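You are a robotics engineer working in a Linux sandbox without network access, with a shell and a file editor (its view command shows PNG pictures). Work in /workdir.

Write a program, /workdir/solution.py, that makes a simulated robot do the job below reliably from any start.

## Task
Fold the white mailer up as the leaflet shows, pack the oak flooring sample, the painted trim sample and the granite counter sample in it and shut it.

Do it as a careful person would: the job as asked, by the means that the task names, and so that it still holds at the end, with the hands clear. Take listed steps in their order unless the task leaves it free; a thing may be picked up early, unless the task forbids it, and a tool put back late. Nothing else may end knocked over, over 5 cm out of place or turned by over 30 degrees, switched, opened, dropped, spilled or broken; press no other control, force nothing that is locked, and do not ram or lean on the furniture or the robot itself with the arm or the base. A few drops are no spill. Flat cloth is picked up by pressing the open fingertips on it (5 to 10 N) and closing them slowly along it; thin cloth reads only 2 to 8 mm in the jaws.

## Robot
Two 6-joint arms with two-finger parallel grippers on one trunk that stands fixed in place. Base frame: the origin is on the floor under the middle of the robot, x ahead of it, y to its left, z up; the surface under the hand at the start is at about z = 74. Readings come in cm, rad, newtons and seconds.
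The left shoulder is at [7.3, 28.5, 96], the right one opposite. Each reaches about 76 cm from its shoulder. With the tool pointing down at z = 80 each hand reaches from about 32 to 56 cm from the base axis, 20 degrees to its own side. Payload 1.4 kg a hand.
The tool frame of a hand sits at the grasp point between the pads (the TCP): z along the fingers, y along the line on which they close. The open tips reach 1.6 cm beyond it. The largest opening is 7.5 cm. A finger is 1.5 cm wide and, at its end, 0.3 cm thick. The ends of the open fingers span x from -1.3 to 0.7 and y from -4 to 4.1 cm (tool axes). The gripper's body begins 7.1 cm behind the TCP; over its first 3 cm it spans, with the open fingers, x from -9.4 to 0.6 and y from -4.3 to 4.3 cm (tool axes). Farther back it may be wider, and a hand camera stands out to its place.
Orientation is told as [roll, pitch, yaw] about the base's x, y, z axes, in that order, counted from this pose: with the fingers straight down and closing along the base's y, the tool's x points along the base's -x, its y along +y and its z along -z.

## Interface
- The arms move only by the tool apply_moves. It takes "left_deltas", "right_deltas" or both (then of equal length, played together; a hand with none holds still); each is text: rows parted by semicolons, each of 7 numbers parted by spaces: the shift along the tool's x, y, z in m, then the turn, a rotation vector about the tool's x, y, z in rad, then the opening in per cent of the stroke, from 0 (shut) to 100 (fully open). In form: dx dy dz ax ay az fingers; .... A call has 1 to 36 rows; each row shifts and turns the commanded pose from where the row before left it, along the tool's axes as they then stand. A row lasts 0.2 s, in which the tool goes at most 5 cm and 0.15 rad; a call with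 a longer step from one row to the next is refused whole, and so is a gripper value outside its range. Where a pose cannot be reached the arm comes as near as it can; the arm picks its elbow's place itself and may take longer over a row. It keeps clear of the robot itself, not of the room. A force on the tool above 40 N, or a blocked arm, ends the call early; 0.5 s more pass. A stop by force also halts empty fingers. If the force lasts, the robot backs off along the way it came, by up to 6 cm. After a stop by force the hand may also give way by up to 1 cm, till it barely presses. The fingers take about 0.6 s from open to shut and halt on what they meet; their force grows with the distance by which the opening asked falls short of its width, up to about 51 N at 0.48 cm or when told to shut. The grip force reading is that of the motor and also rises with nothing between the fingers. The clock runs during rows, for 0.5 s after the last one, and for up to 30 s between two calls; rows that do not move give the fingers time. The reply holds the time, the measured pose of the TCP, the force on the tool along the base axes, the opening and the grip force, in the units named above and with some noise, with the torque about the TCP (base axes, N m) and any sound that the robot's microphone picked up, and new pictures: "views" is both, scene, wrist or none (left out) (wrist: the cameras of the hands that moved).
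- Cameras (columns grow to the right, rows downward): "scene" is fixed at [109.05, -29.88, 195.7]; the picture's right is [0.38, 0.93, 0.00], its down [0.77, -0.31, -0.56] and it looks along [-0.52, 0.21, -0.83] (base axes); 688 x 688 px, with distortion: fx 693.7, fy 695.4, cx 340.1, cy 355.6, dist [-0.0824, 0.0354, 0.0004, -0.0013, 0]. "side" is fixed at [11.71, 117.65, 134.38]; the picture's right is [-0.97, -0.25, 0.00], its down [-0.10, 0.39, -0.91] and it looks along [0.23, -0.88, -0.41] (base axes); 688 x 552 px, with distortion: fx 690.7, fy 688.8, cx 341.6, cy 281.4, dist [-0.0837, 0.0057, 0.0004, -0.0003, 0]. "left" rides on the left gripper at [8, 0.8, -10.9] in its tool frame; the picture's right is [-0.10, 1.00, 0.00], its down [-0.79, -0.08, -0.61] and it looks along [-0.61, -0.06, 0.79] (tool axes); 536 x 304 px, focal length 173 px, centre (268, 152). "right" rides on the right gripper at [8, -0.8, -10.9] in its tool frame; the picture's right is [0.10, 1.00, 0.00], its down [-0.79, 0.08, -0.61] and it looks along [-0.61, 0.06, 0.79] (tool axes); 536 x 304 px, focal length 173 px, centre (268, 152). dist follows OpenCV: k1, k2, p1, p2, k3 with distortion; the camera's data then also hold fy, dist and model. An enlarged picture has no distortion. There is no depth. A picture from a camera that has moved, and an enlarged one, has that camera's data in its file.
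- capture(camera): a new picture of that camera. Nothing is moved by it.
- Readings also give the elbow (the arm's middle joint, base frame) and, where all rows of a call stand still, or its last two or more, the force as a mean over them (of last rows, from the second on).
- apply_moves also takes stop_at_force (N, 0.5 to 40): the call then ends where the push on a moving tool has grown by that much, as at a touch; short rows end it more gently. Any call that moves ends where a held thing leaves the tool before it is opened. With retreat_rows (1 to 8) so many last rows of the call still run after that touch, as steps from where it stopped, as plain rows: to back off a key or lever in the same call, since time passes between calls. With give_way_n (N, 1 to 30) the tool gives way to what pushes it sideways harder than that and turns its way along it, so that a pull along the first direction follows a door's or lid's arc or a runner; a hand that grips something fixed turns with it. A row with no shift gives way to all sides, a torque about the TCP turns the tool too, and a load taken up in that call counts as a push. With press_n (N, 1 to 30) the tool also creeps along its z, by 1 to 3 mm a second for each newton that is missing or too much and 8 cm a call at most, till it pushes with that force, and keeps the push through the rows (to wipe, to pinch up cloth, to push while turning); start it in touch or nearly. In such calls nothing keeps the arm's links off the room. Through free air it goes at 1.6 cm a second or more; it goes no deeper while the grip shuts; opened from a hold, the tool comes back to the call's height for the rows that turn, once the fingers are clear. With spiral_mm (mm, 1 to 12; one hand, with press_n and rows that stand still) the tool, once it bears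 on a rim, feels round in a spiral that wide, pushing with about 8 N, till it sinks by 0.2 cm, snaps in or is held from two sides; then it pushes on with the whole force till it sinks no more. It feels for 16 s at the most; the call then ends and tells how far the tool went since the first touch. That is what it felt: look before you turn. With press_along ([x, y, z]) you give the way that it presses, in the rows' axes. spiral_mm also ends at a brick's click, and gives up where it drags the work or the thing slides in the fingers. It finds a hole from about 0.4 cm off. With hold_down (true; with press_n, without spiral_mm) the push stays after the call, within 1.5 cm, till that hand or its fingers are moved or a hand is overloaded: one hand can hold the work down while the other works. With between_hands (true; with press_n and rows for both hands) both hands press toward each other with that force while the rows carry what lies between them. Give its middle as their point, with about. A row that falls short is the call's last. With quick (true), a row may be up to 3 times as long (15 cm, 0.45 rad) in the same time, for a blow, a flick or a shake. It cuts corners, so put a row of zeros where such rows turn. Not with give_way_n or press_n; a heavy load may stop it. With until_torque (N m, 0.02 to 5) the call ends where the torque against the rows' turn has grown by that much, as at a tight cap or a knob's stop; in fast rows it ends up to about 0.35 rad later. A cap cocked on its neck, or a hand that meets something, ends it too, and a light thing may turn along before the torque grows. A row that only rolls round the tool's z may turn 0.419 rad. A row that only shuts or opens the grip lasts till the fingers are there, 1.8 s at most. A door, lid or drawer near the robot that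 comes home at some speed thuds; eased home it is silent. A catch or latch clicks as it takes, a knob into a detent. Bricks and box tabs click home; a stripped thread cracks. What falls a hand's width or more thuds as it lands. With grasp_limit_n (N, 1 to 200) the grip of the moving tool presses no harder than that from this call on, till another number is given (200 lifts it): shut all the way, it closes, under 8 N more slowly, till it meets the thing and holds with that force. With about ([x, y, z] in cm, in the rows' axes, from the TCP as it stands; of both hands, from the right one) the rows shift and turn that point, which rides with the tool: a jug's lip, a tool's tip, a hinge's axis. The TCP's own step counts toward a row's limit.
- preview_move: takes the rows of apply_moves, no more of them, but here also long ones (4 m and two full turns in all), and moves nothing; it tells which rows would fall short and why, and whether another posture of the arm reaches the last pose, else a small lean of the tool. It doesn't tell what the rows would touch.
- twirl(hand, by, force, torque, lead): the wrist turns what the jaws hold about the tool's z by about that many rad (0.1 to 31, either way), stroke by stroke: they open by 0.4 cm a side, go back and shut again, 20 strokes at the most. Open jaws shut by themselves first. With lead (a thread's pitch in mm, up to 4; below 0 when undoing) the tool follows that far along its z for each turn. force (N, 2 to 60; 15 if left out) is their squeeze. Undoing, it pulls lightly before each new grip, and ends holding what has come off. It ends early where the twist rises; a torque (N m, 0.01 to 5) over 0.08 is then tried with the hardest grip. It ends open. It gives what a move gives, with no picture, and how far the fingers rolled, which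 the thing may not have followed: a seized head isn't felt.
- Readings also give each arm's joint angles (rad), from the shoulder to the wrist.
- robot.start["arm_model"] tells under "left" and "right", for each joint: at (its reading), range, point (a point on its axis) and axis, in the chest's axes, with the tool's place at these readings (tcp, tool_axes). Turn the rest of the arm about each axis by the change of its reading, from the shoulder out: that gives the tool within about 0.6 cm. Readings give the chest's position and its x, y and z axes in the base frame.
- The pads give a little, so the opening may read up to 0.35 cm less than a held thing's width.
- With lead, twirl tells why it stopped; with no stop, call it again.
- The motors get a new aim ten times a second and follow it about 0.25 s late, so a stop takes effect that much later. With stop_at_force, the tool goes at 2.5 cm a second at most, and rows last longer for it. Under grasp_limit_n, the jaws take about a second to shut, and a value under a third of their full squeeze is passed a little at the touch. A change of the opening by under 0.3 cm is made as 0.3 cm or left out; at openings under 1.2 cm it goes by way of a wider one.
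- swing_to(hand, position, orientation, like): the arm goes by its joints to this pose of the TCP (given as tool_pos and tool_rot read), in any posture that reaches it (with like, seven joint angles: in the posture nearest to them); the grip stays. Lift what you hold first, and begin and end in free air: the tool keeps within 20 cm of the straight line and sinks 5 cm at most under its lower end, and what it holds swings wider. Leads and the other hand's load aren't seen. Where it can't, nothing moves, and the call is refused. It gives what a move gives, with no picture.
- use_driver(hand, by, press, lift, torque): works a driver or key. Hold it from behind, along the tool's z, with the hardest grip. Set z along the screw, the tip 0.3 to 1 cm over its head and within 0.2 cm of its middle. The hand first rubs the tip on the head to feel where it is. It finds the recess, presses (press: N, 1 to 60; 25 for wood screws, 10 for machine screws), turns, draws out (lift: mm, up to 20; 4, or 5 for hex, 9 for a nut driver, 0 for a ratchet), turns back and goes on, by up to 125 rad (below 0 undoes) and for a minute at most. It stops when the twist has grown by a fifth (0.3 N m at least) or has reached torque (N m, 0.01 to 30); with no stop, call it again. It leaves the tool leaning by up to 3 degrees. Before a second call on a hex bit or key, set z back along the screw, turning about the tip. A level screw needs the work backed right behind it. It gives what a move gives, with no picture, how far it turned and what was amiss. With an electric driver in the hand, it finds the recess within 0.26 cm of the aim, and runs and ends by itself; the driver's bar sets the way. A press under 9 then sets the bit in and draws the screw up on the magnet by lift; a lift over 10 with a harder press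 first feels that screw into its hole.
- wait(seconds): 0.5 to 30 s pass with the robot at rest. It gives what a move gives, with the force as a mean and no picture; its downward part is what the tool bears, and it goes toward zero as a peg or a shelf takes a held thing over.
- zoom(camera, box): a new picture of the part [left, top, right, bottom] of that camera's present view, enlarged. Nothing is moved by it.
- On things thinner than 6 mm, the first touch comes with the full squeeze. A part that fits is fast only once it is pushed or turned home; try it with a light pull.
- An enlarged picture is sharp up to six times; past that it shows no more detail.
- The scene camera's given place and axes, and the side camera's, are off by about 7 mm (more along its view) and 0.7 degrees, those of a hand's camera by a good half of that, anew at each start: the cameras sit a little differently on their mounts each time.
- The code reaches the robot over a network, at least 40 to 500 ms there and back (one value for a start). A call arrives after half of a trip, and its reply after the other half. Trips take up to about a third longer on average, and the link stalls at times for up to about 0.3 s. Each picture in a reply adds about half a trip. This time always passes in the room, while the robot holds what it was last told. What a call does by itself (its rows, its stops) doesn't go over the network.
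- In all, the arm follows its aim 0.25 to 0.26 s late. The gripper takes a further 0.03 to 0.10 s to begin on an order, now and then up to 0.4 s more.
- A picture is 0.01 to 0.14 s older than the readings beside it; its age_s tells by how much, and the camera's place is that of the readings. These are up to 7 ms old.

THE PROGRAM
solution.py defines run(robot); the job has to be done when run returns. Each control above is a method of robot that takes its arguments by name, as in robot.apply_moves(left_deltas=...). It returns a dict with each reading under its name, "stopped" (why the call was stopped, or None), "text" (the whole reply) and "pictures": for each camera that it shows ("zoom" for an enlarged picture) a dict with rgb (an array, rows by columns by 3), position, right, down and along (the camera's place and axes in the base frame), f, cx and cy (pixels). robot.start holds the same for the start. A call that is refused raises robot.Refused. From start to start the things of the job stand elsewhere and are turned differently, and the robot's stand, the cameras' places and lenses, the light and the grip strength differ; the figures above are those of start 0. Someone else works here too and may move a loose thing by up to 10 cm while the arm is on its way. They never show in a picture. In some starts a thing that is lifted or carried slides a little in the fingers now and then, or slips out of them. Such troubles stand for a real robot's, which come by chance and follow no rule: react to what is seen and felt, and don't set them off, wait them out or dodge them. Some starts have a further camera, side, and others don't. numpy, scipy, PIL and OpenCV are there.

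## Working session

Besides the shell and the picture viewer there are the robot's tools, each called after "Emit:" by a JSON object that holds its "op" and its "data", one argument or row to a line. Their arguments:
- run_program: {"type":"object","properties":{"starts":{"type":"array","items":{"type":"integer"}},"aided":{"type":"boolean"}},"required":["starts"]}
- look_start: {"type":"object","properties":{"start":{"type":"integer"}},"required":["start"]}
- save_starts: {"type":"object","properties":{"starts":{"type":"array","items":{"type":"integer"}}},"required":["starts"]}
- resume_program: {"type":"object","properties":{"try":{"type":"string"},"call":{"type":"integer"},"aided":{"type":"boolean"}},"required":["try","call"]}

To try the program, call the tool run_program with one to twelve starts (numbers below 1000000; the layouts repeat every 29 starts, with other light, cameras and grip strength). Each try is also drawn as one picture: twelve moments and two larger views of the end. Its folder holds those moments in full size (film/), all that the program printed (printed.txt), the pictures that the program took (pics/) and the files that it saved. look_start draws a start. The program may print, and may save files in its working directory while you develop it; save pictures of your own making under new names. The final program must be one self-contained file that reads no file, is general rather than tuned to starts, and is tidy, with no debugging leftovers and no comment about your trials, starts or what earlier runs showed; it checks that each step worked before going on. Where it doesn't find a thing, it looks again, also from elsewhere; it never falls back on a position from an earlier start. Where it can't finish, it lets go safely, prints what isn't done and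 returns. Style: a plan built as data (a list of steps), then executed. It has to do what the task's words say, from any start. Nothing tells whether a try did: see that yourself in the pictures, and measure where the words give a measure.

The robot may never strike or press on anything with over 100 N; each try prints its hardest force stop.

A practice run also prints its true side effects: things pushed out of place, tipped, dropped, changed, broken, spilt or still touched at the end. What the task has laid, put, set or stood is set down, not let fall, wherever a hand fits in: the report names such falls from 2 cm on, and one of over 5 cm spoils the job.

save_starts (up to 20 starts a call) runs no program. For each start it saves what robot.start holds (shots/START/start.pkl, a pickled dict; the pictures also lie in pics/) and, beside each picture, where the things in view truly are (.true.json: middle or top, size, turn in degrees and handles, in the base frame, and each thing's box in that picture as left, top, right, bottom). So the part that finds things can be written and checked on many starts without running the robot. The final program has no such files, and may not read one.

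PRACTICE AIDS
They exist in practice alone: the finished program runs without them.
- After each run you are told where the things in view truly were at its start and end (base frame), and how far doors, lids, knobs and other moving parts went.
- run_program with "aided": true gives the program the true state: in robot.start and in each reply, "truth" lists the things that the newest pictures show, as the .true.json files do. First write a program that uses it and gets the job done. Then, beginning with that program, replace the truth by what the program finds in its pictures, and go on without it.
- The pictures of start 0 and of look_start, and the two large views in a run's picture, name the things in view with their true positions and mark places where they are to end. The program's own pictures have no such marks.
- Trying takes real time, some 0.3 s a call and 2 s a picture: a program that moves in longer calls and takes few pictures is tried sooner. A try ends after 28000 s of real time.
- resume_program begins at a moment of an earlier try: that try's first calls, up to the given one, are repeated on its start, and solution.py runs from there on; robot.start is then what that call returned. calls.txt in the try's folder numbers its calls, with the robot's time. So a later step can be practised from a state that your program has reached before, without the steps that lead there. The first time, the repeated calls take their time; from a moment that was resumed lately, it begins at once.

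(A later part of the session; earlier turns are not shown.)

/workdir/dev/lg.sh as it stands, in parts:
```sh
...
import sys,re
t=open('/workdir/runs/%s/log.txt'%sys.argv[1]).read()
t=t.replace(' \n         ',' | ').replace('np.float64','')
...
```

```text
truly, parts that move: white mailer left front ear turns from 90 (shut) to 0 (open) degrees: -0 at the start, -74.7 to 89.1 on the way, 88.6 at the end; white mailer front wall turns from 90 (shut) to 0 (open) degrees: 0 at the start, 0 to 160.3 on the way, 89.5 at the end; white mailer right inner wall turns from 90 (shut) to 0 (open) degrees: 0 at the start, 0 to 24.9 on the way, 24.4 at the end; white mailer left outer wall turns from 90 (shut) to 0 (open) degrees: -0 at the start, -0 to 73.1 on the way, 35.1 at the end; white mailer right wall top turns from 90 (shut) to 0 (open) degrees: 0 at the start, 0 to 32.6 on the way, 18.9 at the end; white mailer left wall top turns from 90 (shut) to 0 (open) degrees: 0 at the start, 0 to 24.9 on the way, 13 at the end; white mailer right outer wall turns from 90 (shut) to 0 (open) degrees: -0 at the start, -5.3 to 0.2 on the way, -3.1 at the end; white mailer left back ear turns from 90 (shut) to 0 (open) degrees: 0 at the start, 0 to 93.1 on the way, 88.9 at the end
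Could not roll the left side over and lock it: the left hand fell short. Not done: roll the left side over and lock it; roll the right side over and lock it; stand the box free; pack the oak flooring sample; pack the painted trim sample; pack the granite counter sample; fold the tuck; fold the wings; shut the lid.

start 100: the program ran to its end; ended at 584 s after 387 calls; force stops 0; side effects: none; picture: runs/045_start100/film.png
truly, at the start (base frame, cm): white mailer middle [39.1, -1.0, 74.1], turned -127.0 degrees; oak flooring sample middle [34.0, 29.0, 74.8], turned 166.0 degrees; white mailer inside top [39.4, -1.3, 74.3], turned -127.0 degrees; painted trim sample middle [47.8, -38.5, 74.8], turned 176.0 degrees; granite counter sample middle [30.4, -37.1, 74.8], turned 25.0 degrees; white mailer front wall middle [32.0, 4.4, 74.1], turned to 0.0 degrees (shut 90.0, open 0.0); white mailer right front ear middle [25.2, -4.7, 74.1], turned to -0.0 degrees (shut 90.0, open 0.0); white mailer right outer wall middle [31.2, -11.3, 74.1], turned to -0.0 degrees (shut 90.0, open 0.0); white mailer left front ear middle [39.0, 13.4, 74.1], turned to -0.0 degrees (shut 90.0, open 0.0); white mailer right wall top middle [28.9, -14.3, 74.1], turned to 0.0 degrees (shut 90.0, open 0.0); white mailer right inner wall middle [26.6, -17.4, 74.1], turned to 0.0 degrees (shut 90.0, open 0.0); white mailer right back ear middle [39.2, -15.4, 74.1], turned to 0.0 degrees (shut 90.0, open 0.0); white mailer left outer wall middle [46.9, 9.2, 74.1], turned to -0.0 degrees (shut 90.0, open 0.0); white mailer back wall middle [46.2, -6.5, 74.1], turned to -0.0 degrees (shut 90.0, open 0.0); white mailer left wall top middle [49.3, 12.3, 74.1], turned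 to 0.0 degrees (shut 90.0, open 0.0); white mailer right lid wing middle [46.6, -20.4, 74.1], turned to 0.0 degrees (shut 90.0, open 0.0)
truly, at the end (base frame, cm): white mailer middle [36.8, 0.7, 74.1], turned -92.0 degrees; oak flooring sample middle [37.8, 1.6, 75.1], turned 87.0 degrees; white mailer inside top [37.2, 0.7, 74.3], turned -92.0 degrees; painted trim sample middle [37.4, 0.2, 76.7], turned -92.0 degrees; granite counter sample middle [38.0, 0.3, 78.3], turned 89.0 degrees; white mailer left wall top middle [37.1, 9.7, 81.3], turned to 88.7 degrees (shut 90.0, open 0.0); white mailer right wall top middle [36.5, -8.3, 81.3], turned to 83.8 degrees (shut 90.0, open 0.0); white mailer left front ear middle [34.1, 9.8, 77.6], turned to 89.5 degrees (shut 90.0, open 0.0); white mailer left outer wall middle [37.1, 10.1, 77.7], turned to 89.6 degrees (shut 90.0, open 0.0); white mailer right front ear middle [33.5, -8.2, 77.6], turned to 89.5 degrees (shut 90.0, open 0.0); white mailer right outer wall middle [36.5, -8.6, 77.7], turned to 89.6 degrees (shut 90.0, open 0.0); white mailer left inner wall middle [37.1, 9.4, 77.8], turned to 90.7 degrees (shut 90.0, open 0.0); white mailer left lid wing middle [37.3, 9.0, 78.4], turned to 89.2 degrees (shut 90.0, open 0.0); white mailer right inner wall middle [36.5, -7.9, 77.8], turned to 95.6 degrees (shut 90.0, open 0.0); white mailer right lid wing middle [36.7, -7.3, 78.4], turned to 94.3 degrees (shut 90.0, open 0.0); white mailer left back ear middle [40.0, 9.6, 77.5], turned to 89.5 degrees (shut 90.0, open 0.0)
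truly, parts that move: white mailer front wall turns from 90 (shut) to 0 (open) degrees: 0 at the start, 0 to 158.7 on the way, 89.3 at the end; white mailer right front ear turns from 90 (shut) to 0 (open) degrees: -0 at the start, -69.2 to 90.6 on the way, 89.5 at the end; white mailer right outer wall turns from 90 (shut) to 0 (open) degrees: -0 at the start, -3.2 to 90.4 on the way, 89.6 at the end; white mailer left front ear turns from 90 (shut) to 0 (open) degrees: -0 at the start, -69.2 to 90 on the way, 89.5 at the end; white mailer right wall top turns from 90 (shut) to 0 (open) degrees: 0 at the start, 0 to 85.1 on the way, 83.8 at the end; white mailer right inner wall turns from 90 (shut) to 0 (open) degrees: 0 at the start, 0 to 130 on the way, 95.6 at the end; white mailer right back ear turns from 90 (shut) to 0 (open) degrees: 0 at the start, 0 to 92 on the way, 89.5 at the end; white mailer left outer wall turns from 90 (shut) to 0 (open) degrees: -0 at the start, -0 to 90.4 on the way, 89.6 at the end
The mailer is folded, packed and shut.

start 101: the program ran to its end; ended at 483 s after 371 calls; force stops 0; side effects: none; picture: runs/045_start101/film.png
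truly, at the start (base frame, cm): white mailer middle [41.3, 10.7, 74.1], turned -101.0 degrees; oak flooring sample middle [39.4, 47.0, 74.8], turned 150.0 degrees; white mailer inside top [41.7, 10.6, 74.3], turned -101.0 degrees; painted trim sample middle [64.0, -12.5, 74.8], turned -4.0 degrees; granite counter sample middle [44.6, -21.1, 74.8], turned 40.0 degrees; white mailer right front ear middle [30.5, 1.2, 74.1], turned to -0.0 degrees (shut 90.0, open 0.0); white mailer right wall top middle [38.1, -5.8, 74.1], turned to 0.0 degrees (shut 90.0, open 0.0); white mailer right inner wall middle [37.4, -9.6, 74.1], turned to 0.0 degrees (shut 90.0, open 0.0); white mailer right outer wall middle [38.8, -2.0, 74.1], turned to -0.0 degrees (shut 90.0, open 0.0); white mailer left front ear middle [34.8, 23.5, 74.1], turned to -0.0 degrees (shut 90.0, open 0.0); white mailer front wall middle [32.5, 12.4, 74.1], turned to -0.0 degrees (shut 90.0, open 0.0); white mailer left outer wall middle [43.7, 23.3, 74.1], turned to -0.0 degrees (shut 90.0, open 0.0); white mailer left wall top middle [44.4, 27.2, 74.1], turned to 0.0 degrees (shut 90.0, open 0.0); white mailer left inner wall middle [45.2, 30.9, 74.1], turned to 0.0 degrees (shut 90.0, open 0.0); white mailer right back ear middle [47.8, -2.2, 74.1], turned to 0.0 degrees (shut 90.0, open 0.0); white mailer left back ear middle [52.1, 20.2, 74.1], turned to 0.0 degrees (shut 90.0, open 0.0)
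truly, at the end (base frame, cm): white mailer middle [39.0, 1.2, 74.1], turned -92.0 degrees; oak flooring sample middle [39.8, 2.0, 75.1], turned 89.0 degrees; white mailer inside top [39.4, 1.1, 74.3], turned -92.0 degrees; painted trim sample middle [39.7, 0.7, 76.7], turned 88.0 degrees; granite counter sample middle [39.8, 0.8, 78.3], turned 90.0 degrees; white mailer left wall top middle [39.3, 10.2, 81.3], turned to 89.5 degrees (shut 90.0, open 0.0); white mailer right wall top middle [38.6, -7.9, 81.3], turned to 89.9 degrees (shut 90.0, open 0.0); white mailer left front ear middle [36.3, 10.3, 77.6], turned to 89.5 degrees (shut 90.0, open 0.0); white mailer right front ear middle [35.6, -7.7, 77.6], turned to 89.5 degrees (shut 90.0, open 0.0); white mailer left outer wall middle [39.3, 10.5, 77.7], turned to 89.6 degrees (shut 90.0, open 0.0); white mailer right outer wall middle [38.6, -8.2, 77.7], turned to 89.6 degrees (shut 90.0, open 0.0); white mailer left inner wall middle [39.3, 9.8, 77.8], turned to 89.9 degrees (shut 90.0, open 0.0); white mailer right inner wall middle [38.6, -7.5, 77.8], turned to 89.5 degrees (shut 90.0, open 0.0); white mailer left lid wing middle [39.5, 9.1, 78.4], turned to 94.5 degrees (shut 90.0, open 0.0); white mailer right lid wing middle [38.9, -6.8, 78.4], turned to 94.3 degrees (shut 90.0, open 0.0); white mailer right back ear middle [41.6, -8.0, 77.5], turned to 89.5 degrees (shut 90.0, open 0.0)
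truly, parts that move: white mailer right front ear turns from 90 (shut) to 0 (open) degrees: -0 at the start, -72.7 to 90 on the way, 89.5 at the end; white mailer right wall top turns from 90 (shut) to 0 (open) degrees: 0 at the start, 0 to 98 on the way, 89.9 at the end; white mailer right inner wall turns from 90 (shut) to 0 (open) degrees: 0 at the start, 0 to 109.9 on the way, 89.5 at the end; white mailer right outer wall turns from 90 (shut) to 0 (open) degrees: -0 at the start, -0.3 to 90.3 on the way, 89.6 at the end; white mailer left front ear turns from 90 (shut) to 0 (open) degrees: -0 at the start, -72.7 to 90 on the way, 89.5 at the end; white mailer front wall turns from 90 (shut) to 0 (open) degrees: -0 at the start, -0 to 159.6 on the way, 89.3 at the end; white mailer left outer wall turns from 90 (shut) to 0 (open) degrees: -0 at the start, -0 to 90.3 on the way, 89.6 at the end; white mailer left wall top turns from 90 (shut) to 0 (open) degrees: 0 at the start, 0 to 97.9 on the way, 89.5 at the end
The mailer is folded, packed and shut.

start 102: the program ran to its end; ended at 623 s after 408 calls; force stops 1, the hardest at 40 N; side effects: none; picture: runs/045_start102/film.png
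truly, at the start (base frame, cm): white mailer middle [27.5, -10.3, 74.2], turned -116.0 degrees; oak flooring sample middle [33.6, 34.5, 74.8], turned 88.0 degrees; white mailer inside top [27.9, -10.5, 74.3], turned -116.0 degrees; painted trim sample middle [46.0, -38.3, 74.8], turned -61.0 degrees; granite counter sample middle [26.5, -33.5, 74.8], turned 166.0 degrees; white mailer right back ear middle [30.4, -24.4, 74.1], turned to 0.0 degrees (shut 90.0, open 0.0); white mailer left outer wall middle [33.2, 1.3, 74.1], turned to -0.0 degrees (shut 90.0, open 0.0); white mailer left front ear middle [24.6, 3.8, 74.2], turned to -0.0 degrees (shut 90.0, open 0.0); white mailer left wall top middle [34.9, 4.8, 74.1], turned to 0.0 degrees (shut 90.0, open 0.0); white mailer right lid wing middle [38.6, -27.8, 74.2], turned to 0.0 degrees (shut 90.0, open 0.0); white mailer right outer wall middle [21.8, -21.9, 74.2], turned to -0.0 degrees (shut 90.0, open 0.0); white mailer right wall top middle [20.1, -25.4, 74.1], turned to 0.0 degrees (shut 90.0, open 0.0); white mailer left inner wall middle [36.6, 8.2, 74.1], turned to 0.0 degrees (shut 90.0, open 0.0); white mailer front wall middle [19.5, -6.4, 74.2], turned to 0.0 degrees (shut 90.0, open 0.0); white mailer right inner wall middle [18.5, -28.8, 74.1], turned to 0.0 degrees (shut 90.0, open 0.0); white mailer left back ear middle [40.4, -3.9, 74.1], turned to 0.0 degrees (shut 90.0, open 0.0)
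truly, at the end (base frame, cm): white mailer middle [37.8, -2.2, 74.1], turned -97.0 degrees; oak flooring sample middle [38.1, -1.9, 75.1], turned -93.0 degrees; white mailer inside top [38.2, -2.2, 74.3], turned -97.0 degrees; painted trim sample middle [38.5, -2.2, 76.7], turned 82.0 degrees; granite counter sample middle [38.6, -2.0, 78.3], turned -96.0 degrees; white mailer left wall top middle [38.8, 6.8, 81.3], turned to 89.9 degrees (shut 90.0, open 0.0); white mailer right wall top middle [36.7, -11.1, 81.3], turned to 87.8 degrees (shut 90.0, open 0.0); white mailer left front ear middle [35.8, 7.1, 77.6], turned to 89.5 degrees (shut 90.0, open 0.0); white mailer right front ear middle [33.7, -10.8, 77.6], turned to 89.5 degrees (shut 90.0, open 0.0); white mailer left outer wall middle [38.8, 7.1, 77.7], turned to 89.6 degrees (shut 90.0, open 0.0); white mailer right outer wall middle [36.7, -11.5, 77.7], turned to 89.6 degrees (shut 90.0, open 0.0); white mailer left inner wall middle [38.8, 6.4, 77.8], turned to 89.5 degrees (shut 90.0, open 0.0); white mailer right inner wall middle [36.8, -10.7, 77.8], turned to 91.6 degrees (shut 90.0, open 0.0); white mailer left lid wing middle [38.9, 6.0, 78.4], turned to 89.4 degrees (shut 90.0, open 0.0); white mailer right lid wing middle [37.0, -10.2, 78.4], turned to 92.7 degrees (shut 90.0, open 0.0); white mailer right back ear middle [39.7, -11.5, 77.5], turned to 89.5 degrees (shut 90.0, open 0.0)
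truly, parts that move: white mailer right back ear turns from 90 (shut) to 0 (open) degrees: 0 at the start, 0 to 95.1 on the way, 89.5 at the end; white mailer left outer wall turns from 90 (shut) to 0 (open) degrees: -0 at the start, -0 to 90.3 on the way, 89.6 at the end; white mailer left front ear turns from 90 (shut) to 0 (open) degrees: -0 at the start, -61.3 to 90 on the way, 89.5 at the end; white mailer left wall top turns from 90 (shut) to 0 (open) degrees: 0 at the start, -0.1 to 98.8 on the way, 89.9 at the end; white mailer right lid wing turns from 90 (shut) to 0 (open) degrees: 0 at the start, -0.9 to 172 on the way, 92.7 at the end; white mailer right outer wall turns from 90 (shut) to 0 (open) degrees: -0 at the start, -4 to 90.4 on the way, 89.6 at the end; white mailer right wall top turns from 90 (shut) to 0 (open) degrees: 0 at the start, 0 to 89.1 on the way, 87.8 at the end; white mailer left inner wall turns from 90 (shut) to 0 (open) degrees: 0 at the start, 0 to 111.1 on the way, 89.5 at the end
The mailer is folded, packed and shut.

start 103: the program ran to its end; ended at 592 s after 363 calls; force stops 0; side effects: none; picture: runs/045_start103/film.png
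truly, at the start (base frame, cm): white mailer middle [44.5, 0.7, 74.1], turned -103.0 degrees; oak flooring sample middle [55.9, 37.4, 74.8], turned -149.0 degrees; white mailer inside top [44.9, 0.6, 74.3], turned -103.0 degrees; painted trim sample middle [55.5, -35.0, 74.8], turned 136.0 degrees; granite counter sample middle [68.4, -23.4, 74.8], turned 175.0 degrees; white mailer right wall top middle [40.8, -15.6, 74.1], turned to 0.0 degrees (shut 90.0, open 0.0); white mailer right inner wall middle [39.9, -19.3, 74.1], turned to 0.0 degrees (shut 90.0, open 0.0); white mailer right outer wall middle [41.6, -11.8, 74.1], turned to -0.0 degrees (shut 90.0, open 0.0); white mailer right front ear middle [33.4, -8.4, 74.1], turned to -0.0 degrees (shut 90.0, open 0.0); white mailer right back ear middle [50.6, -12.3, 74.1], turned to 0.0 degrees (shut 90.0, open 0.0); white mailer front wall middle [35.8, 2.7, 74.1], turned to 0.0 degrees (shut 90.0, open 0.0); white mailer back wall middle [53.3, -1.3, 74.1], turned to -0.0 degrees (shut 90.0, open 0.0); white mailer left front ear middle [38.5, 13.8, 74.1], turned to -0.0 degrees (shut 90.0, open 0.0); white mailer right lid wing middle [59.3, -13.8, 74.1], turned to 0.0 degrees (shut 90.0, open 0.0); white mailer lid middle [61.8, -3.3, 74.1], turned to -0.0 degrees (shut 90.0, open 0.0); white mailer left outer wall middle [47.4, 13.3, 74.1], turned to -0.0 degrees (shut 90.0, open 0.0)
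truly, at the end (base frame, cm): white mailer middle [38.1, 0.5, 74.1], turned -91.0 degrees; oak flooring sample middle [39.0, 0.2, 75.1], turned 88.0 degrees; white mailer inside top [38.5, 0.5, 74.3], turned -91.0 degrees; painted trim sample middle [38.7, 0.9, 76.7], turned -92.0 degrees; granite counter sample middle [39.2, 0.2, 78.3], turned -93.0 degrees; white mailer left wall top middle [38.3, 9.5, 81.3], turned to 89.2 degrees (shut 90.0, open 0.0); white mailer right wall top middle [37.9, -8.5, 81.3], turned to 89.8 degrees (shut 90.0, open 0.0); white mailer left front ear middle [35.2, 9.6, 77.6], turned to 89.5 degrees (shut 90.0, open 0.0); white mailer right front ear middle [34.8, -8.5, 77.6], turned to 89.5 degrees (shut 90.0, open 0.0); white mailer left outer wall middle [38.3, 9.8, 77.7], turned to 89.6 degrees (shut 90.0, open 0.0); white mailer right outer wall middle [37.9, -8.9, 77.7], turned to 89.6 degrees (shut 90.0, open 0.0); white mailer left inner wall middle [38.3, 9.1, 77.8], turned to 90.3 degrees (shut 90.0, open 0.0); white mailer right inner wall middle [37.9, -8.2, 77.8], turned to 89.6 degrees (shut 90.0, open 0.0); white mailer left lid wing middle [38.4, 8.5, 78.4], turned to 93.8 degrees (shut 90.0, open 0.0); white mailer right lid wing middle [38.1, -7.6, 78.4], turned to 92.1 degrees (shut 90.0, open 0.0); white mailer right back ear middle [40.8, -8.6, 77.5], turned to 89.5 degrees (shut 90.0, open 0.0)
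truly, parts that move: white mailer right wall top turns from 90 (shut) to 0 (open) degrees: 0 at the start, 0 to 99 on the way, 89.8 at the end; white mailer right inner wall turns from 90 (shut) to 0 (open) degrees: 0 at the start, 0 to 106.7 on the way, 89.6 at the end; white mailer right outer wall turns from 90 (shut) to 0 (open) degrees: -0 at the start, -1.7 to 90.3 on the way, 89.6 at the end; white mailer right front ear turns from 90 (shut) to 0 (open) degrees: -0 at the start, -73.2 to 90 on the way, 89.5 at the end; white mailer right back ear turns from 90 (shut) to 0 (open) degrees: 0 at the start, 0 to 92.3 on the way, 89.5 at the end; white mailer front wall turns from 90 (shut) to 0 (open) degrees: 0 at the start, 0 to 159.8 on the way, 89.3 at the end; white mailer back wall turns from 90 (shut) to 0 (open) degrees: -0 at the start, -0 to 91.1 on the way, 91.1 at the end; white mailer left front ear turns from 90 (shut) to 0 (open) degrees: -0 at the start, -73.2 to 90 on the way, 89.5 at the end
The mailer is folded, packed and shut.

start 104: the program ran to its end; ended at 505 s after 354 calls; force stops 0; side effects: none; picture: runs/045_start104/film.png
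truly, at the start (base frame, cm): white mailer middle [42.9, -3.2, 74.1], turned -88.0 degrees; oak flooring sample middle [37.0, 31.7, 74.8], turned -17.0 degrees; white mailer inside top [43.3, -3.2, 74.3], turned -88.0 degrees; painted trim sample middle [42.6, -41.2, 74.8], turned -92.0 degrees; granite counter sample middle [56.5, -27.8, 74.8], turned -4.0 degrees; white mailer left front ear middle [33.6, 7.8, 74.1], turned to -0.0 degrees (shut 90.0, open 0.0); white mailer left outer wall middle [42.3, 9.7, 74.1], turned to -0.0 degrees (shut 90.0, open 0.0); white mailer left wall top middle [42.1, 13.6, 74.1], turned to 0.0 degrees (shut 90.0, open 0.0); white mailer left inner wall middle [42.0, 17.4, 74.1], turned to 0.0 degrees (shut 90.0, open 0.0); white mailer front wall middle [34.0, -3.6, 74.1], turned to 0.0 degrees (shut 90.0, open 0.0); white mailer right front ear middle [34.6, -15.0, 74.1], turned to -0.0 degrees (shut 90.0, open 0.0); white mailer left back ear middle [51.2, 8.6, 74.1], turned to 0.0 degrees (shut 90.0, open 0.0); white mailer right inner wall middle [43.8, -23.8, 74.1], turned to 0.0 degrees (shut 90.0, open 0.0); white mailer right wall top middle [43.6, -20.0, 74.1], turned to 0.0 degrees (shut 90.0, open 0.0); white mailer right outer wall middle [43.4, -16.1, 74.1], turned to -0.0 degrees (shut 90.0, open 0.0); white mailer back wall middle [51.8, -2.8, 74.1], turned to -0.0 degrees (shut 90.0, open 0.0)
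truly, at the end (base frame, cm): white mailer middle [38.1, 1.1, 74.1], turned -91.0 degrees; oak flooring sample middle [38.8, 1.7, 75.1], turned -91.0 degrees; white mailer inside top [38.5, 1.1, 74.3], turned -91.0 degrees; painted trim sample middle [38.7, 0.6, 76.7], turned 85.0 degrees; granite counter sample middle [38.7, 0.6, 78.3], turned 88.0 degrees; white mailer right wall top middle [37.8, -8.0, 81.3], turned to 83.9 degrees (shut 90.0, open 0.0); white mailer left wall top middle [38.3, 10.1, 81.3], turned to 89.7 degrees (shut 90.0, open 0.0); white mailer left front ear middle [35.3, 10.1, 77.6], turned to 89.5 degrees (shut 90.0, open 0.0); white mailer right front ear middle [34.8, -7.9, 77.6], turned to 89.5 degrees (shut 90.0, open 0.0); white mailer right outer wall middle [37.8, -8.3, 77.7], turned to 89.6 degrees (shut 90.0, open 0.0); white mailer left outer wall middle [38.3, 10.4, 77.7], turned to 89.6 degrees (shut 90.0, open 0.0); white mailer right inner wall middle [37.8, -7.6, 77.8], turned to 95.5 degrees (shut 90.0, open 0.0); white mailer left inner wall middle [38.3, 9.7, 77.8], turned to 89.7 degrees (shut 90.0, open 0.0); white mailer right lid wing middle [38.0, -7.0, 78.4], turned to 92.3 degrees (shut 90.0, open 0.0); white mailer left lid wing middle [38.5, 9.0, 78.4], turned to 94.7 degrees (shut 90.0, open 0.0); white mailer right back ear middle [40.8, -8.0, 77.5], turned to 89.5 degrees (shut 90.0, open 0.0)
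truly, parts that move: white mailer left front ear turns from 90 (shut) to 0 (open) degrees: -0 at the start, -70.8 to 90 on the way, 89.5 at the end; white mailer left outer wall turns from 90 (shut) to 0 (open) degrees: -0 at the start, -0 to 90.3 on the way, 89.6 at the end; white mailer left wall top turns from 90 (shut) to 0 (open) degrees: 0 at the start, 0 to 97.9 on the way, 89.7 at the end; white mailer left inner wall turns from 90 (shut) to 0 (open) degrees: 0 at the start, 0 to 102.7 on the way, 89.7 at the end; white mailer front wall turns from 90 (shut) to 0 (open) degrees: 0 at the start, 0 to 159 on the way, 89.3 at the end; white mailer right front ear turns from 90 (shut) to 0 (open) degrees: -0 at the start, -70.8 to 90.5 on the way, 89.5 at the end; white mailer left back ear turns from 90 (shut) to 0 (open) degrees: 0 at the start, 0 to 91 on the way, 89.5 at the end; white mailer right inner wall turns from 90 (shut) to 0 (open) degrees: 0 at the start, 0 to 133.4 on the way, 95.5 at the end
The mailer is folded, packed and shut.

start 105: the program ran to its end; ended at 571 s after 362 calls; force stops 0; side effects: none; picture: runs/045_start105/film.png
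truly, at the start (base frame, cm): white mailer middle [44.2, -13.9, 74.1], turned -96.0 degrees; oak flooring sample middle [46.8, 24.6, 74.8], turned 150.0 degrees; white mailer inside top [44.6, -13.9, 74.3], turned -96.0 degrees; painted trim sample middle [60.8, -42.1, 74.8], turned -74.0 degrees; granite counter sample middle [48.0, -50.6, 74.8], turned -129.0 degrees; white mailer left front ear middle [36.7, -1.6, 74.1], turned to -0.0 degrees (shut 90.0, open 0.0); white mailer right front ear middle [34.2, -24.2, 74.1], turned to -0.0 degrees (shut 90.0, open 0.0); white mailer front wall middle [35.4, -12.9, 74.1], turned to 0.0 degrees (shut 90.0, open 0.0); white mailer right outer wall middle [42.8, -26.7, 74.1], turned to -0.0 degrees (shut 90.0, open 0.0); white mailer right wall top middle [42.4, -30.6, 74.1], turned to 0.0 degrees (shut 90.0, open 0.0); white mailer left outer wall middle [45.6, -1.0, 74.1], turned to -0.0 degrees (shut 90.0, open 0.0); white mailer left wall top middle [46.0, 2.8, 74.1], turned to 0.0 degrees (shut 90.0, open 0.0); white mailer right inner wall middle [42.0, -34.3, 74.1], turned to 0.0 degrees (shut 90.0, open 0.0); white mailer left inner wall middle [46.4, 6.6, 74.1], turned to 0.0 degrees (shut 90.0, open 0.0); white mailer right back ear middle [51.8, -26.1, 74.1], turned to 0.0 degrees (shut 90.0, open 0.0); white mailer back wall middle [53.1, -14.8, 74.1], turned to -0.0 degrees (shut 90.0, open 0.0)
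truly, at the end (base frame, cm): white mailer middle [37.6, 1.3, 74.1], turned -94.0 degrees; oak flooring sample middle [38.8, 1.7, 75.1], turned 87.0 degrees; white mailer inside top [38.0, 1.2, 74.3], turned -94.0 degrees; painted trim sample middle [38.9, 1.4, 76.7], turned 85.0 degrees; granite counter sample middle [38.6, 0.1, 78.3], turned -92.0 degrees; white mailer right wall top middle [37.0, -7.7, 81.3], turned to 89.2 degrees (shut 90.0, open 0.0); white mailer left wall top middle [38.2, 10.3, 81.2], turned to 90.4 degrees (shut 90.0, open 0.0); white mailer left front ear middle [35.2, 10.5, 77.6], turned to 89.5 degrees (shut 90.0, open 0.0); white mailer right front ear middle [34.0, -7.5, 77.6], turned to 89.5 degrees (shut 90.0, open 0.0); white mailer right outer wall middle [37.0, -8.1, 77.7], turned to 89.6 degrees (shut 90.0, open 0.0); white mailer left outer wall middle [38.3, 10.6, 77.7], turned to 89.6 degrees (shut 90.0, open 0.0); white mailer right inner wall middle [37.0, -7.3, 77.8], turned to 90.2 degrees (shut 90.0, open 0.0); white mailer left inner wall middle [38.2, 9.9, 77.8], turned to 89.0 degrees (shut 90.0, open 0.0); white mailer left lid wing middle [38.4, 9.5, 78.4], turned to 89.2 degrees (shut 90.0, open 0.0); white mailer right lid wing middle [37.2, -6.8, 78.4], turned to 93.4 degrees (shut 90.0, open 0.0); white mailer right back ear middle [39.9, -7.9, 77.5], turned to 89.5 degrees (shut 90.0, open 0.0)
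truly, parts that move: white mailer left front ear turns from 90 (shut) to 0 (open) degrees: -0 at the start, -74.9 to 90 on the way, 89.5 at the end; white mailer right front ear turns from 90 (shut) to 0 (open) degrees: -0 at the start, -74.9 to 90 on the way, 89.5 at the end; white mailer front wall turns from 90 (shut) to 0 (open) degrees: 0 at the start, 0 to 160.3 on the way, 89.3 at the end; white mailer right outer wall turns from 90 (shut) to 0 (open) degrees: -0 at the start, -1.3 to 90.3 on the way, 89.6 at the end; white mailer right wall top turns from 90 (shut) to 0 (open) degrees: 0 at the start, 0 to 98.2 on the way, 89.2 at the end; white mailer left outer wall turns from 90 (shut) to 0 (open) degrees: -0 at the start, -0 to 90.3 on the way, 89.6 at the end; white mailer left wall top turns from 90 (shut) to 0 (open) degrees: 0 at the start, 0 to 99.1 on the way, 90.4 at the end; white mailer right inner wall turns from 90 (shut) to 0 (open) degrees: 0 at the start, 0 to 108.9 on the way, 90.2 at the end
The mailer is folded, packed and shut.

start 106: the program ran to its end; ended at 60 s after 43 calls; force stops 0; side effects: none; picture: runs/045_start106/film.png
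truly, at the start (base frame, cm): white mailer middle [36.2, -24.5, 74.1], turned -137.0 degrees; oak flooring sample middle [70.8, -20.5, 74.8], turned -148.0 degrees; white mailer inside top [36.5, -24.8, 74.3], turned -137.0 degrees; painted trim sample middle [38.5, -55.9, 74.8], turned -26.0 degrees; granite counter sample middle [8.7, -46.8, 74.8], turned -77.0 degrees; white mailer right wall top middle [23.9, -36.0, 74.1], turned to 0.0 degrees (shut 90.0, open 0.0); white mailer right inner wall middle [21.1, -38.6, 74.1], turned to 0.0 degrees (shut 90.0, open 0.0); white mailer right outer wall middle [26.8, -33.3, 74.1], turned to -0.0 degrees (shut 90.0, open 0.0); white mailer right back ear middle [33.9, -38.7, 74.1], turned to 0.0 degrees (shut 90.0, open 0.0); white mailer left front ear middle [38.5, -10.3, 74.1], turned to -0.0 degrees (shut 90.0, open 0.0); white mailer right front ear middle [21.9, -25.9, 74.1], turned to -0.0 degrees (shut 90.0, open 0.0); white mailer front wall middle [30.1, -18.0, 74.1], turned to 0.0 degrees (shut 90.0, open 0.0); white mailer right lid wing middle [40.3, -44.9, 74.1], turned to 0.0 degrees (shut 90.0, open 0.0); white mailer back wall middle [42.3, -31.1, 74.1], turned to -0.0 degrees (shut 90.0, open 0.0); white mailer left outer wall middle [45.7, -15.7, 74.1], turned to -0.0 degrees (shut 90.0, open 0.0); white mailer left wall top middle [48.5, -13.1, 74.1], turned to 0.0 degrees (shut 90.0, open 0.0)
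truly, at the end (base frame, cm): white mailer middle [36.2, -24.5, 74.1], turned -137.0 degrees; oak flooring sample middle [70.8, -20.5, 74.8], turned -148.0 degrees; white mailer inside top [36.5, -24.8, 74.3], turned -137.0 degrees; painted trim sample middle [38.5, -55.9, 74.8], turned -26.0 degrees; granite counter sample middle [8.7, -46.8, 74.8], turned -77.0 degrees; white mailer front wall middle [30.1, -18.0, 74.1], turned to 0.0 degrees (shut 90.0, open 0.0); white mailer back wall middle [42.3, -31.1, 74.1], turned to -0.0 degrees (shut 90.0, open 0.0); white mailer left outer wall middle [45.7, -15.7, 74.1], turned to -0.0 degrees (shut 90.0, open 0.0); white mailer left front ear middle [38.5, -10.3, 74.1], turned to -0.0 degrees (shut 90.0, open 0.0); white mailer right front ear middle [21.9, -25.9, 74.1], turned to -0.0 degrees (shut 90.0, open 0.0); white mailer right outer wall middle [26.8, -33.3, 74.1], turned to -0.0 degrees (shut 90.0, open 0.0); white mailer left back ear middle [50.6, -23.2, 74.1], turned to 0.0 degrees (shut 90.0, open 0.0); white mailer left wall top middle [48.5, -13.1, 74.1], turned to 0.0 degrees (shut 90.0, open 0.0); white mailer right back ear middle [33.9, -38.7, 74.1], turned to 0.0 degrees (shut 90.0, open 0.0); white mailer right wall top middle [23.9, -36.0, 74.1], turned to 0.0 degrees (shut 90.0, open 0.0); white mailer lid middle [48.3, -37.5, 74.1], turned to -0.0 degrees (shut 90.0, open 0.0)
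truly, parts that move: white mailer right wall top turns from 90 (shut) to 0 (open) degrees: 0 at the start, 0 to 0 on the way, 0 at the end; white mailer right inner wall turns from 90 (shut) to 0 (open) degrees: 0 at the start, 0 to 0 on the way, 0 at the end; white mailer right outer wall turns from 90 (shut) to 0 (open) degrees: -0 at the start, -0 to -0 on the way, -0 at the end; white mailer right back ear turns from 90 (shut) to 0 (open) degrees: 0 at the start, 0 to 0 on the way, 0 at the end; white mailer left front ear turns from 90 (shut) to 0 (open) degrees: -0 at the start, -0 to -0 on the way, -0 at the end; white mailer right front ear turns from 90 (shut) to 0 (open) degrees: -0 at the start, -0 to -0 on the way, -0 at the end; white mailer front wall turns from 90 (shut) to 0 (open) degrees: 0 at the start, 0 to 0 on the way, 0 at the end; white mailer right lid wing turns from 90 (shut) to 0 (open) degrees: 0 at the start, 0 to 0 on the way, 0 at the end
Could not find the mailer and the samples: no sight of the granite counter sample. Not done: find the mailer and the samples; make room for the folding; lay out the blank; crease the left back ear; crease the left inner wall; crease the right back ear; crease the right inner wall; stand the front wall up; fold the right front ear in; fold the left front ear in; raise the back wall; roll the left side over and lock it; roll the right side over and lock it; stand the box free; pack the oak flooring sample; pack the painted trim sample; pack the granite counter sample; fold the tuck; fold the wings; shut the lid.

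start 107: the program ran to its end; ended at 570 s after 389 calls; force stops 0; side effects: none; picture: runs/045_start107/film.png
truly, at the start (base frame, cm): white mailer middle [46.0, 8.7, 74.1], turned -79.0 degrees; oak flooring sample middle [53.7, 46.9, 74.8], turned -120.0 degrees; white mailer inside top [46.4, 8.7, 74.3], turned -79.0 degrees; painted trim sample middle [68.8, -13.9, 74.8], turned -134.0 degrees; granite counter sample middle [50.2, -25.3, 74.8], turned 18.0 degrees; white mailer left front ear middle [35.3, 18.2, 74.1], turned to -0.0 degrees (shut 90.0, open 0.0); white mailer left wall top middle [43.0, 25.2, 74.1], turned to 0.0 degrees (shut 90.0, open 0.0); white mailer left outer wall middle [43.7, 21.3, 74.1], turned to -0.0 degrees (shut 90.0, open 0.0); white mailer left inner wall middle [42.3, 28.9, 74.1], turned to 0.0 degrees (shut 90.0, open 0.0); white mailer front wall middle [37.3, 7.0, 74.1], turned to 0.0 degrees (shut 90.0, open 0.0); white mailer left back ear middle [52.6, 21.5, 74.1], turned to 0.0 degrees (shut 90.0, open 0.0); white mailer back wall middle [54.8, 10.3, 74.1], turned to -0.0 degrees (shut 90.0, open 0.0); white mailer right front ear middle [39.5, -4.2, 74.1], turned to -0.0 degrees (shut 90.0, open 0.0); white mailer left lid wing middle [61.4, 22.5, 74.1], turned to 0.0 degrees (shut 90.0, open 0.0); white mailer right outer wall middle [48.4, -4.0, 74.1], turned to -0.0 degrees (shut 90.0, open 0.0); white mailer lid middle [63.5, 11.9, 74.1], turned to -0.0 degrees (shut 90.0, open 0.0)
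truly, at the end (base frame, cm): white mailer middle [39.2, -0.4, 74.1], turned -93.0 degrees; oak flooring sample middle [39.9, -0.3, 75.1], turned 86.0 degrees; white mailer inside top [39.6, -0.4, 74.3], turned -93.0 degrees; painted trim sample middle [40.0, -0.4, 76.7], turned -94.0 degrees; granite counter sample middle [40.5, -0.6, 78.3], turned 89.0 degrees; white mailer right wall top middle [38.7, -9.4, 81.2], turned to 90.6 degrees (shut 90.0, open 0.0); white mailer left wall top middle [39.7, 8.6, 81.3], turned to 89.3 degrees (shut 90.0, open 0.0); white mailer right front ear middle [35.7, -9.2, 77.6], turned to 89.5 degrees (shut 90.0, open 0.0); white mailer left front ear middle [36.7, 8.8, 77.6], turned to 89.5 degrees (shut 90.0, open 0.0); white mailer right outer wall middle [38.7, -9.7, 77.7], turned to 89.6 degrees (shut 90.0, open 0.0); white mailer left outer wall middle [39.8, 9.0, 77.7], turned to 89.6 degrees (shut 90.0, open 0.0); white mailer right inner wall middle [38.7, -9.0, 77.8], turned to 88.9 degrees (shut 90.0, open 0.0); white mailer right lid wing middle [38.9, -8.4, 78.4], turned to 94.4 degrees (shut 90.0, open 0.0); white mailer left inner wall middle [39.7, 8.3, 77.8], turned to 90.1 degrees (shut 90.0, open 0.0); white mailer left lid wing middle [39.9, 7.7, 78.4], turned to 91.7 degrees (shut 90.0, open 0.0); white mailer right back ear middle [41.6, -9.5, 77.5], turned to 89.5 degrees (shut 90.0, open 0.0)
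truly, parts that move: white mailer left front ear turns from 90 (shut) to 0 (open) degrees: -0 at the start, -73.5 to 91.3 on the way, 89.5 at the end; white mailer left wall top turns from 90 (shut) to 0 (open) degrees: 0 at the start, 0 to 98.7 on the way, 89.3 at the end; white mailer left outer wall turns from 90 (shut) to 0 (open) degrees: -0 at the start, -0 to 90.4 on the way, 89.6 at the end; white mailer left inner wall turns from 90 (shut) to 0 (open) degrees: 0 at the start, 0 to 110.1 on the way, 90.1 at the end; white mailer front wall turns from 90 (shut) to 0 (open) degrees: 0 at the start, 0 to 159.9 on the way, 89.3 at the end; white mailer left back ear turns from 90 (shut) to 0 (open) degrees: 0 at the start, 0 to 91.1 on the way, 89.5 at the end; white mailer back wall turns from 90 (shut) to 0 (open) degrees: -0 at the start, -0 to 91.1 on the way, 91.1 at the end; white mailer right front ear turns from 90 (shut) to 0 (open) degrees: -0 at the start, -73.5 to 90 on the way, 89.5 at the end
The mailer is folded, packed and shut.

start 108: the program ran to its end; ended at 521 s after 320 calls; force stops 1, the hardest at 40 N; side effects: none; picture: runs/045_start108/film.png
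truly, at the start (base frame, cm): white mailer middle [42.6, -1.3, 74.1], turned -94.0 degrees; oak flooring sample middle [46.6, 39.8, 74.8], turned 104.0 degrees; white mailer inside top [43.0, -1.4, 74.3], turned -94.0 degrees; painted trim sample middle [31.9, -20.6, 74.8], turned 79.0 degrees; granite counter sample middle [52.0, -38.3, 74.8], turned 33.0 degrees; white mailer left front ear middle [34.7, 10.7, 74.1], turned to -0.0 degrees (shut 90.0, open 0.0); white mailer right front ear middle [33.0, -12.0, 74.1], turned to -0.0 degrees (shut 90.0, open 0.0); white mailer front wall middle [33.7, -0.7, 74.1], turned to 0.0 degrees (shut 90.0, open 0.0); white mailer right wall top middle [41.4, -18.1, 74.1], turned to 0.0 degrees (shut 90.0, open 0.0); white mailer right outer wall middle [41.7, -14.2, 74.1], turned to -0.0 degrees (shut 90.0, open 0.0); white mailer right inner wall middle [41.1, -21.9, 74.1], turned to 0.0 degrees (shut 90.0, open 0.0); white mailer left outer wall middle [43.6, 11.5, 74.1], turned to -0.0 degrees (shut 90.0, open 0.0); white mailer left wall top middle [43.8, 15.4, 74.1], turned to 0.0 degrees (shut 90.0, open 0.0); white mailer left inner wall middle [44.1, 19.2, 74.1], turned to 0.0 degrees (shut 90.0, open 0.0); white mailer right back ear middle [50.6, -13.3, 74.1], turned to 0.0 degrees (shut 90.0, open 0.0); white mailer left back ear middle [52.2, 9.4, 74.1], turned to 0.0 degrees (shut 90.0, open 0.0)
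truly, at the end (base frame, cm): white mailer middle [40.1, -0.7, 74.3], turned -94.0 degrees; oak flooring sample middle [46.6, 39.8, 74.8], turned 104.0 degrees; white mailer inside top [40.5, -0.8, 74.4], turned -94.0 degrees; painted trim sample middle [33.7, -34.7, 74.8], turned 91.0 degrees; granite counter sample middle [52.0, -38.3, 74.8], turned 33.0 degrees; white mailer left wall top middle [40.7, 8.4, 81.2], turned to 93.9 degrees (shut 90.0, open 0.0); white mailer left front ear middle [37.7, 8.5, 77.6], turned to 89.5 degrees (shut 90.0, open 0.0); white mailer left inner wall middle [40.7, 7.9, 77.7], turned to 85.5 degrees (shut 90.0, open 0.0); white mailer left outer wall middle [40.8, 8.6, 77.7], turned to 89.6 degrees (shut 90.0, open 0.0); white mailer left lid wing middle [46.2, 9.9, 86.4], turned to 0.6 degrees (shut 90.0, open 0.0); white mailer left back ear middle [43.7, 8.1, 77.6], turned to 89.5 degrees (shut 90.0, open 0.0); white mailer right lid wing middle [44.6, -11.7, 86.8], turned to 0.0 degrees (shut 90.0, open 0.0); white mailer front wall middle [34.6, -0.3, 77.8], turned to 88.5 degrees (shut 90.0, open 0.0); white mailer lid middle [45.5, -0.9, 86.6], turned to 0.2 degrees (shut 90.0, open 0.0); white mailer tuck flap middle [45.4, -0.8, 95.1], turned to -0.0 degrees (shut 90.0, open 0.0); white mailer back wall middle [45.5, -1.1, 77.9], turned to 90.0 degrees (shut 90.0, open 0.0)
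truly, parts that move: white mailer left front ear turns from 90 (shut) to 0 (open) degrees: -0 at the start, -72.3 to 90 on the way, 89.5 at the end; white mailer right front ear turns from 90 (shut) to 0 (open) degrees: -0 at the start, -72.3 to 89.3 on the way, 88.8 at the end; white mailer front wall turns from 90 (shut) to 0 (open) degrees: 0 at the start, 0 to 159.5 on the way, 88.5 at the end; white mailer right wall top turns from 90 (shut) to 0 (open) degrees: 0 at the start, 0 to 40.4 on the way, 25.2 at the end; white mailer right outer wall turns from 90 (shut) to 0 (open) degrees: -0 at the start, -3.2 to 0.1 on the way, -3.2 at the end; white mailer right inner wall turns from 90 (shut) to 0 (open) degrees: 0 at the start, 0 to 17.5 on the way, 17.3 at the end; white mailer left outer wall turns from 90 (shut) to 0 (open) degrees: -0 at the start, -0 to 90.3 on the way, 89.6 at the end; white mailer left wall top turns from 90 (shut) to 0 (open) degrees: 0 at the start, 0 to 99.1 on the way, 93.9 at the end
Could not roll the left side over and lock it: the tabs do not click home. Not done: roll the left side over and lock it; roll the right side over and lock it; stand the box free; pack the oak flooring sample; pack the painted trim sample; pack the granite counter sample; fold the tuck; fold the wings; shut the lid.
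```

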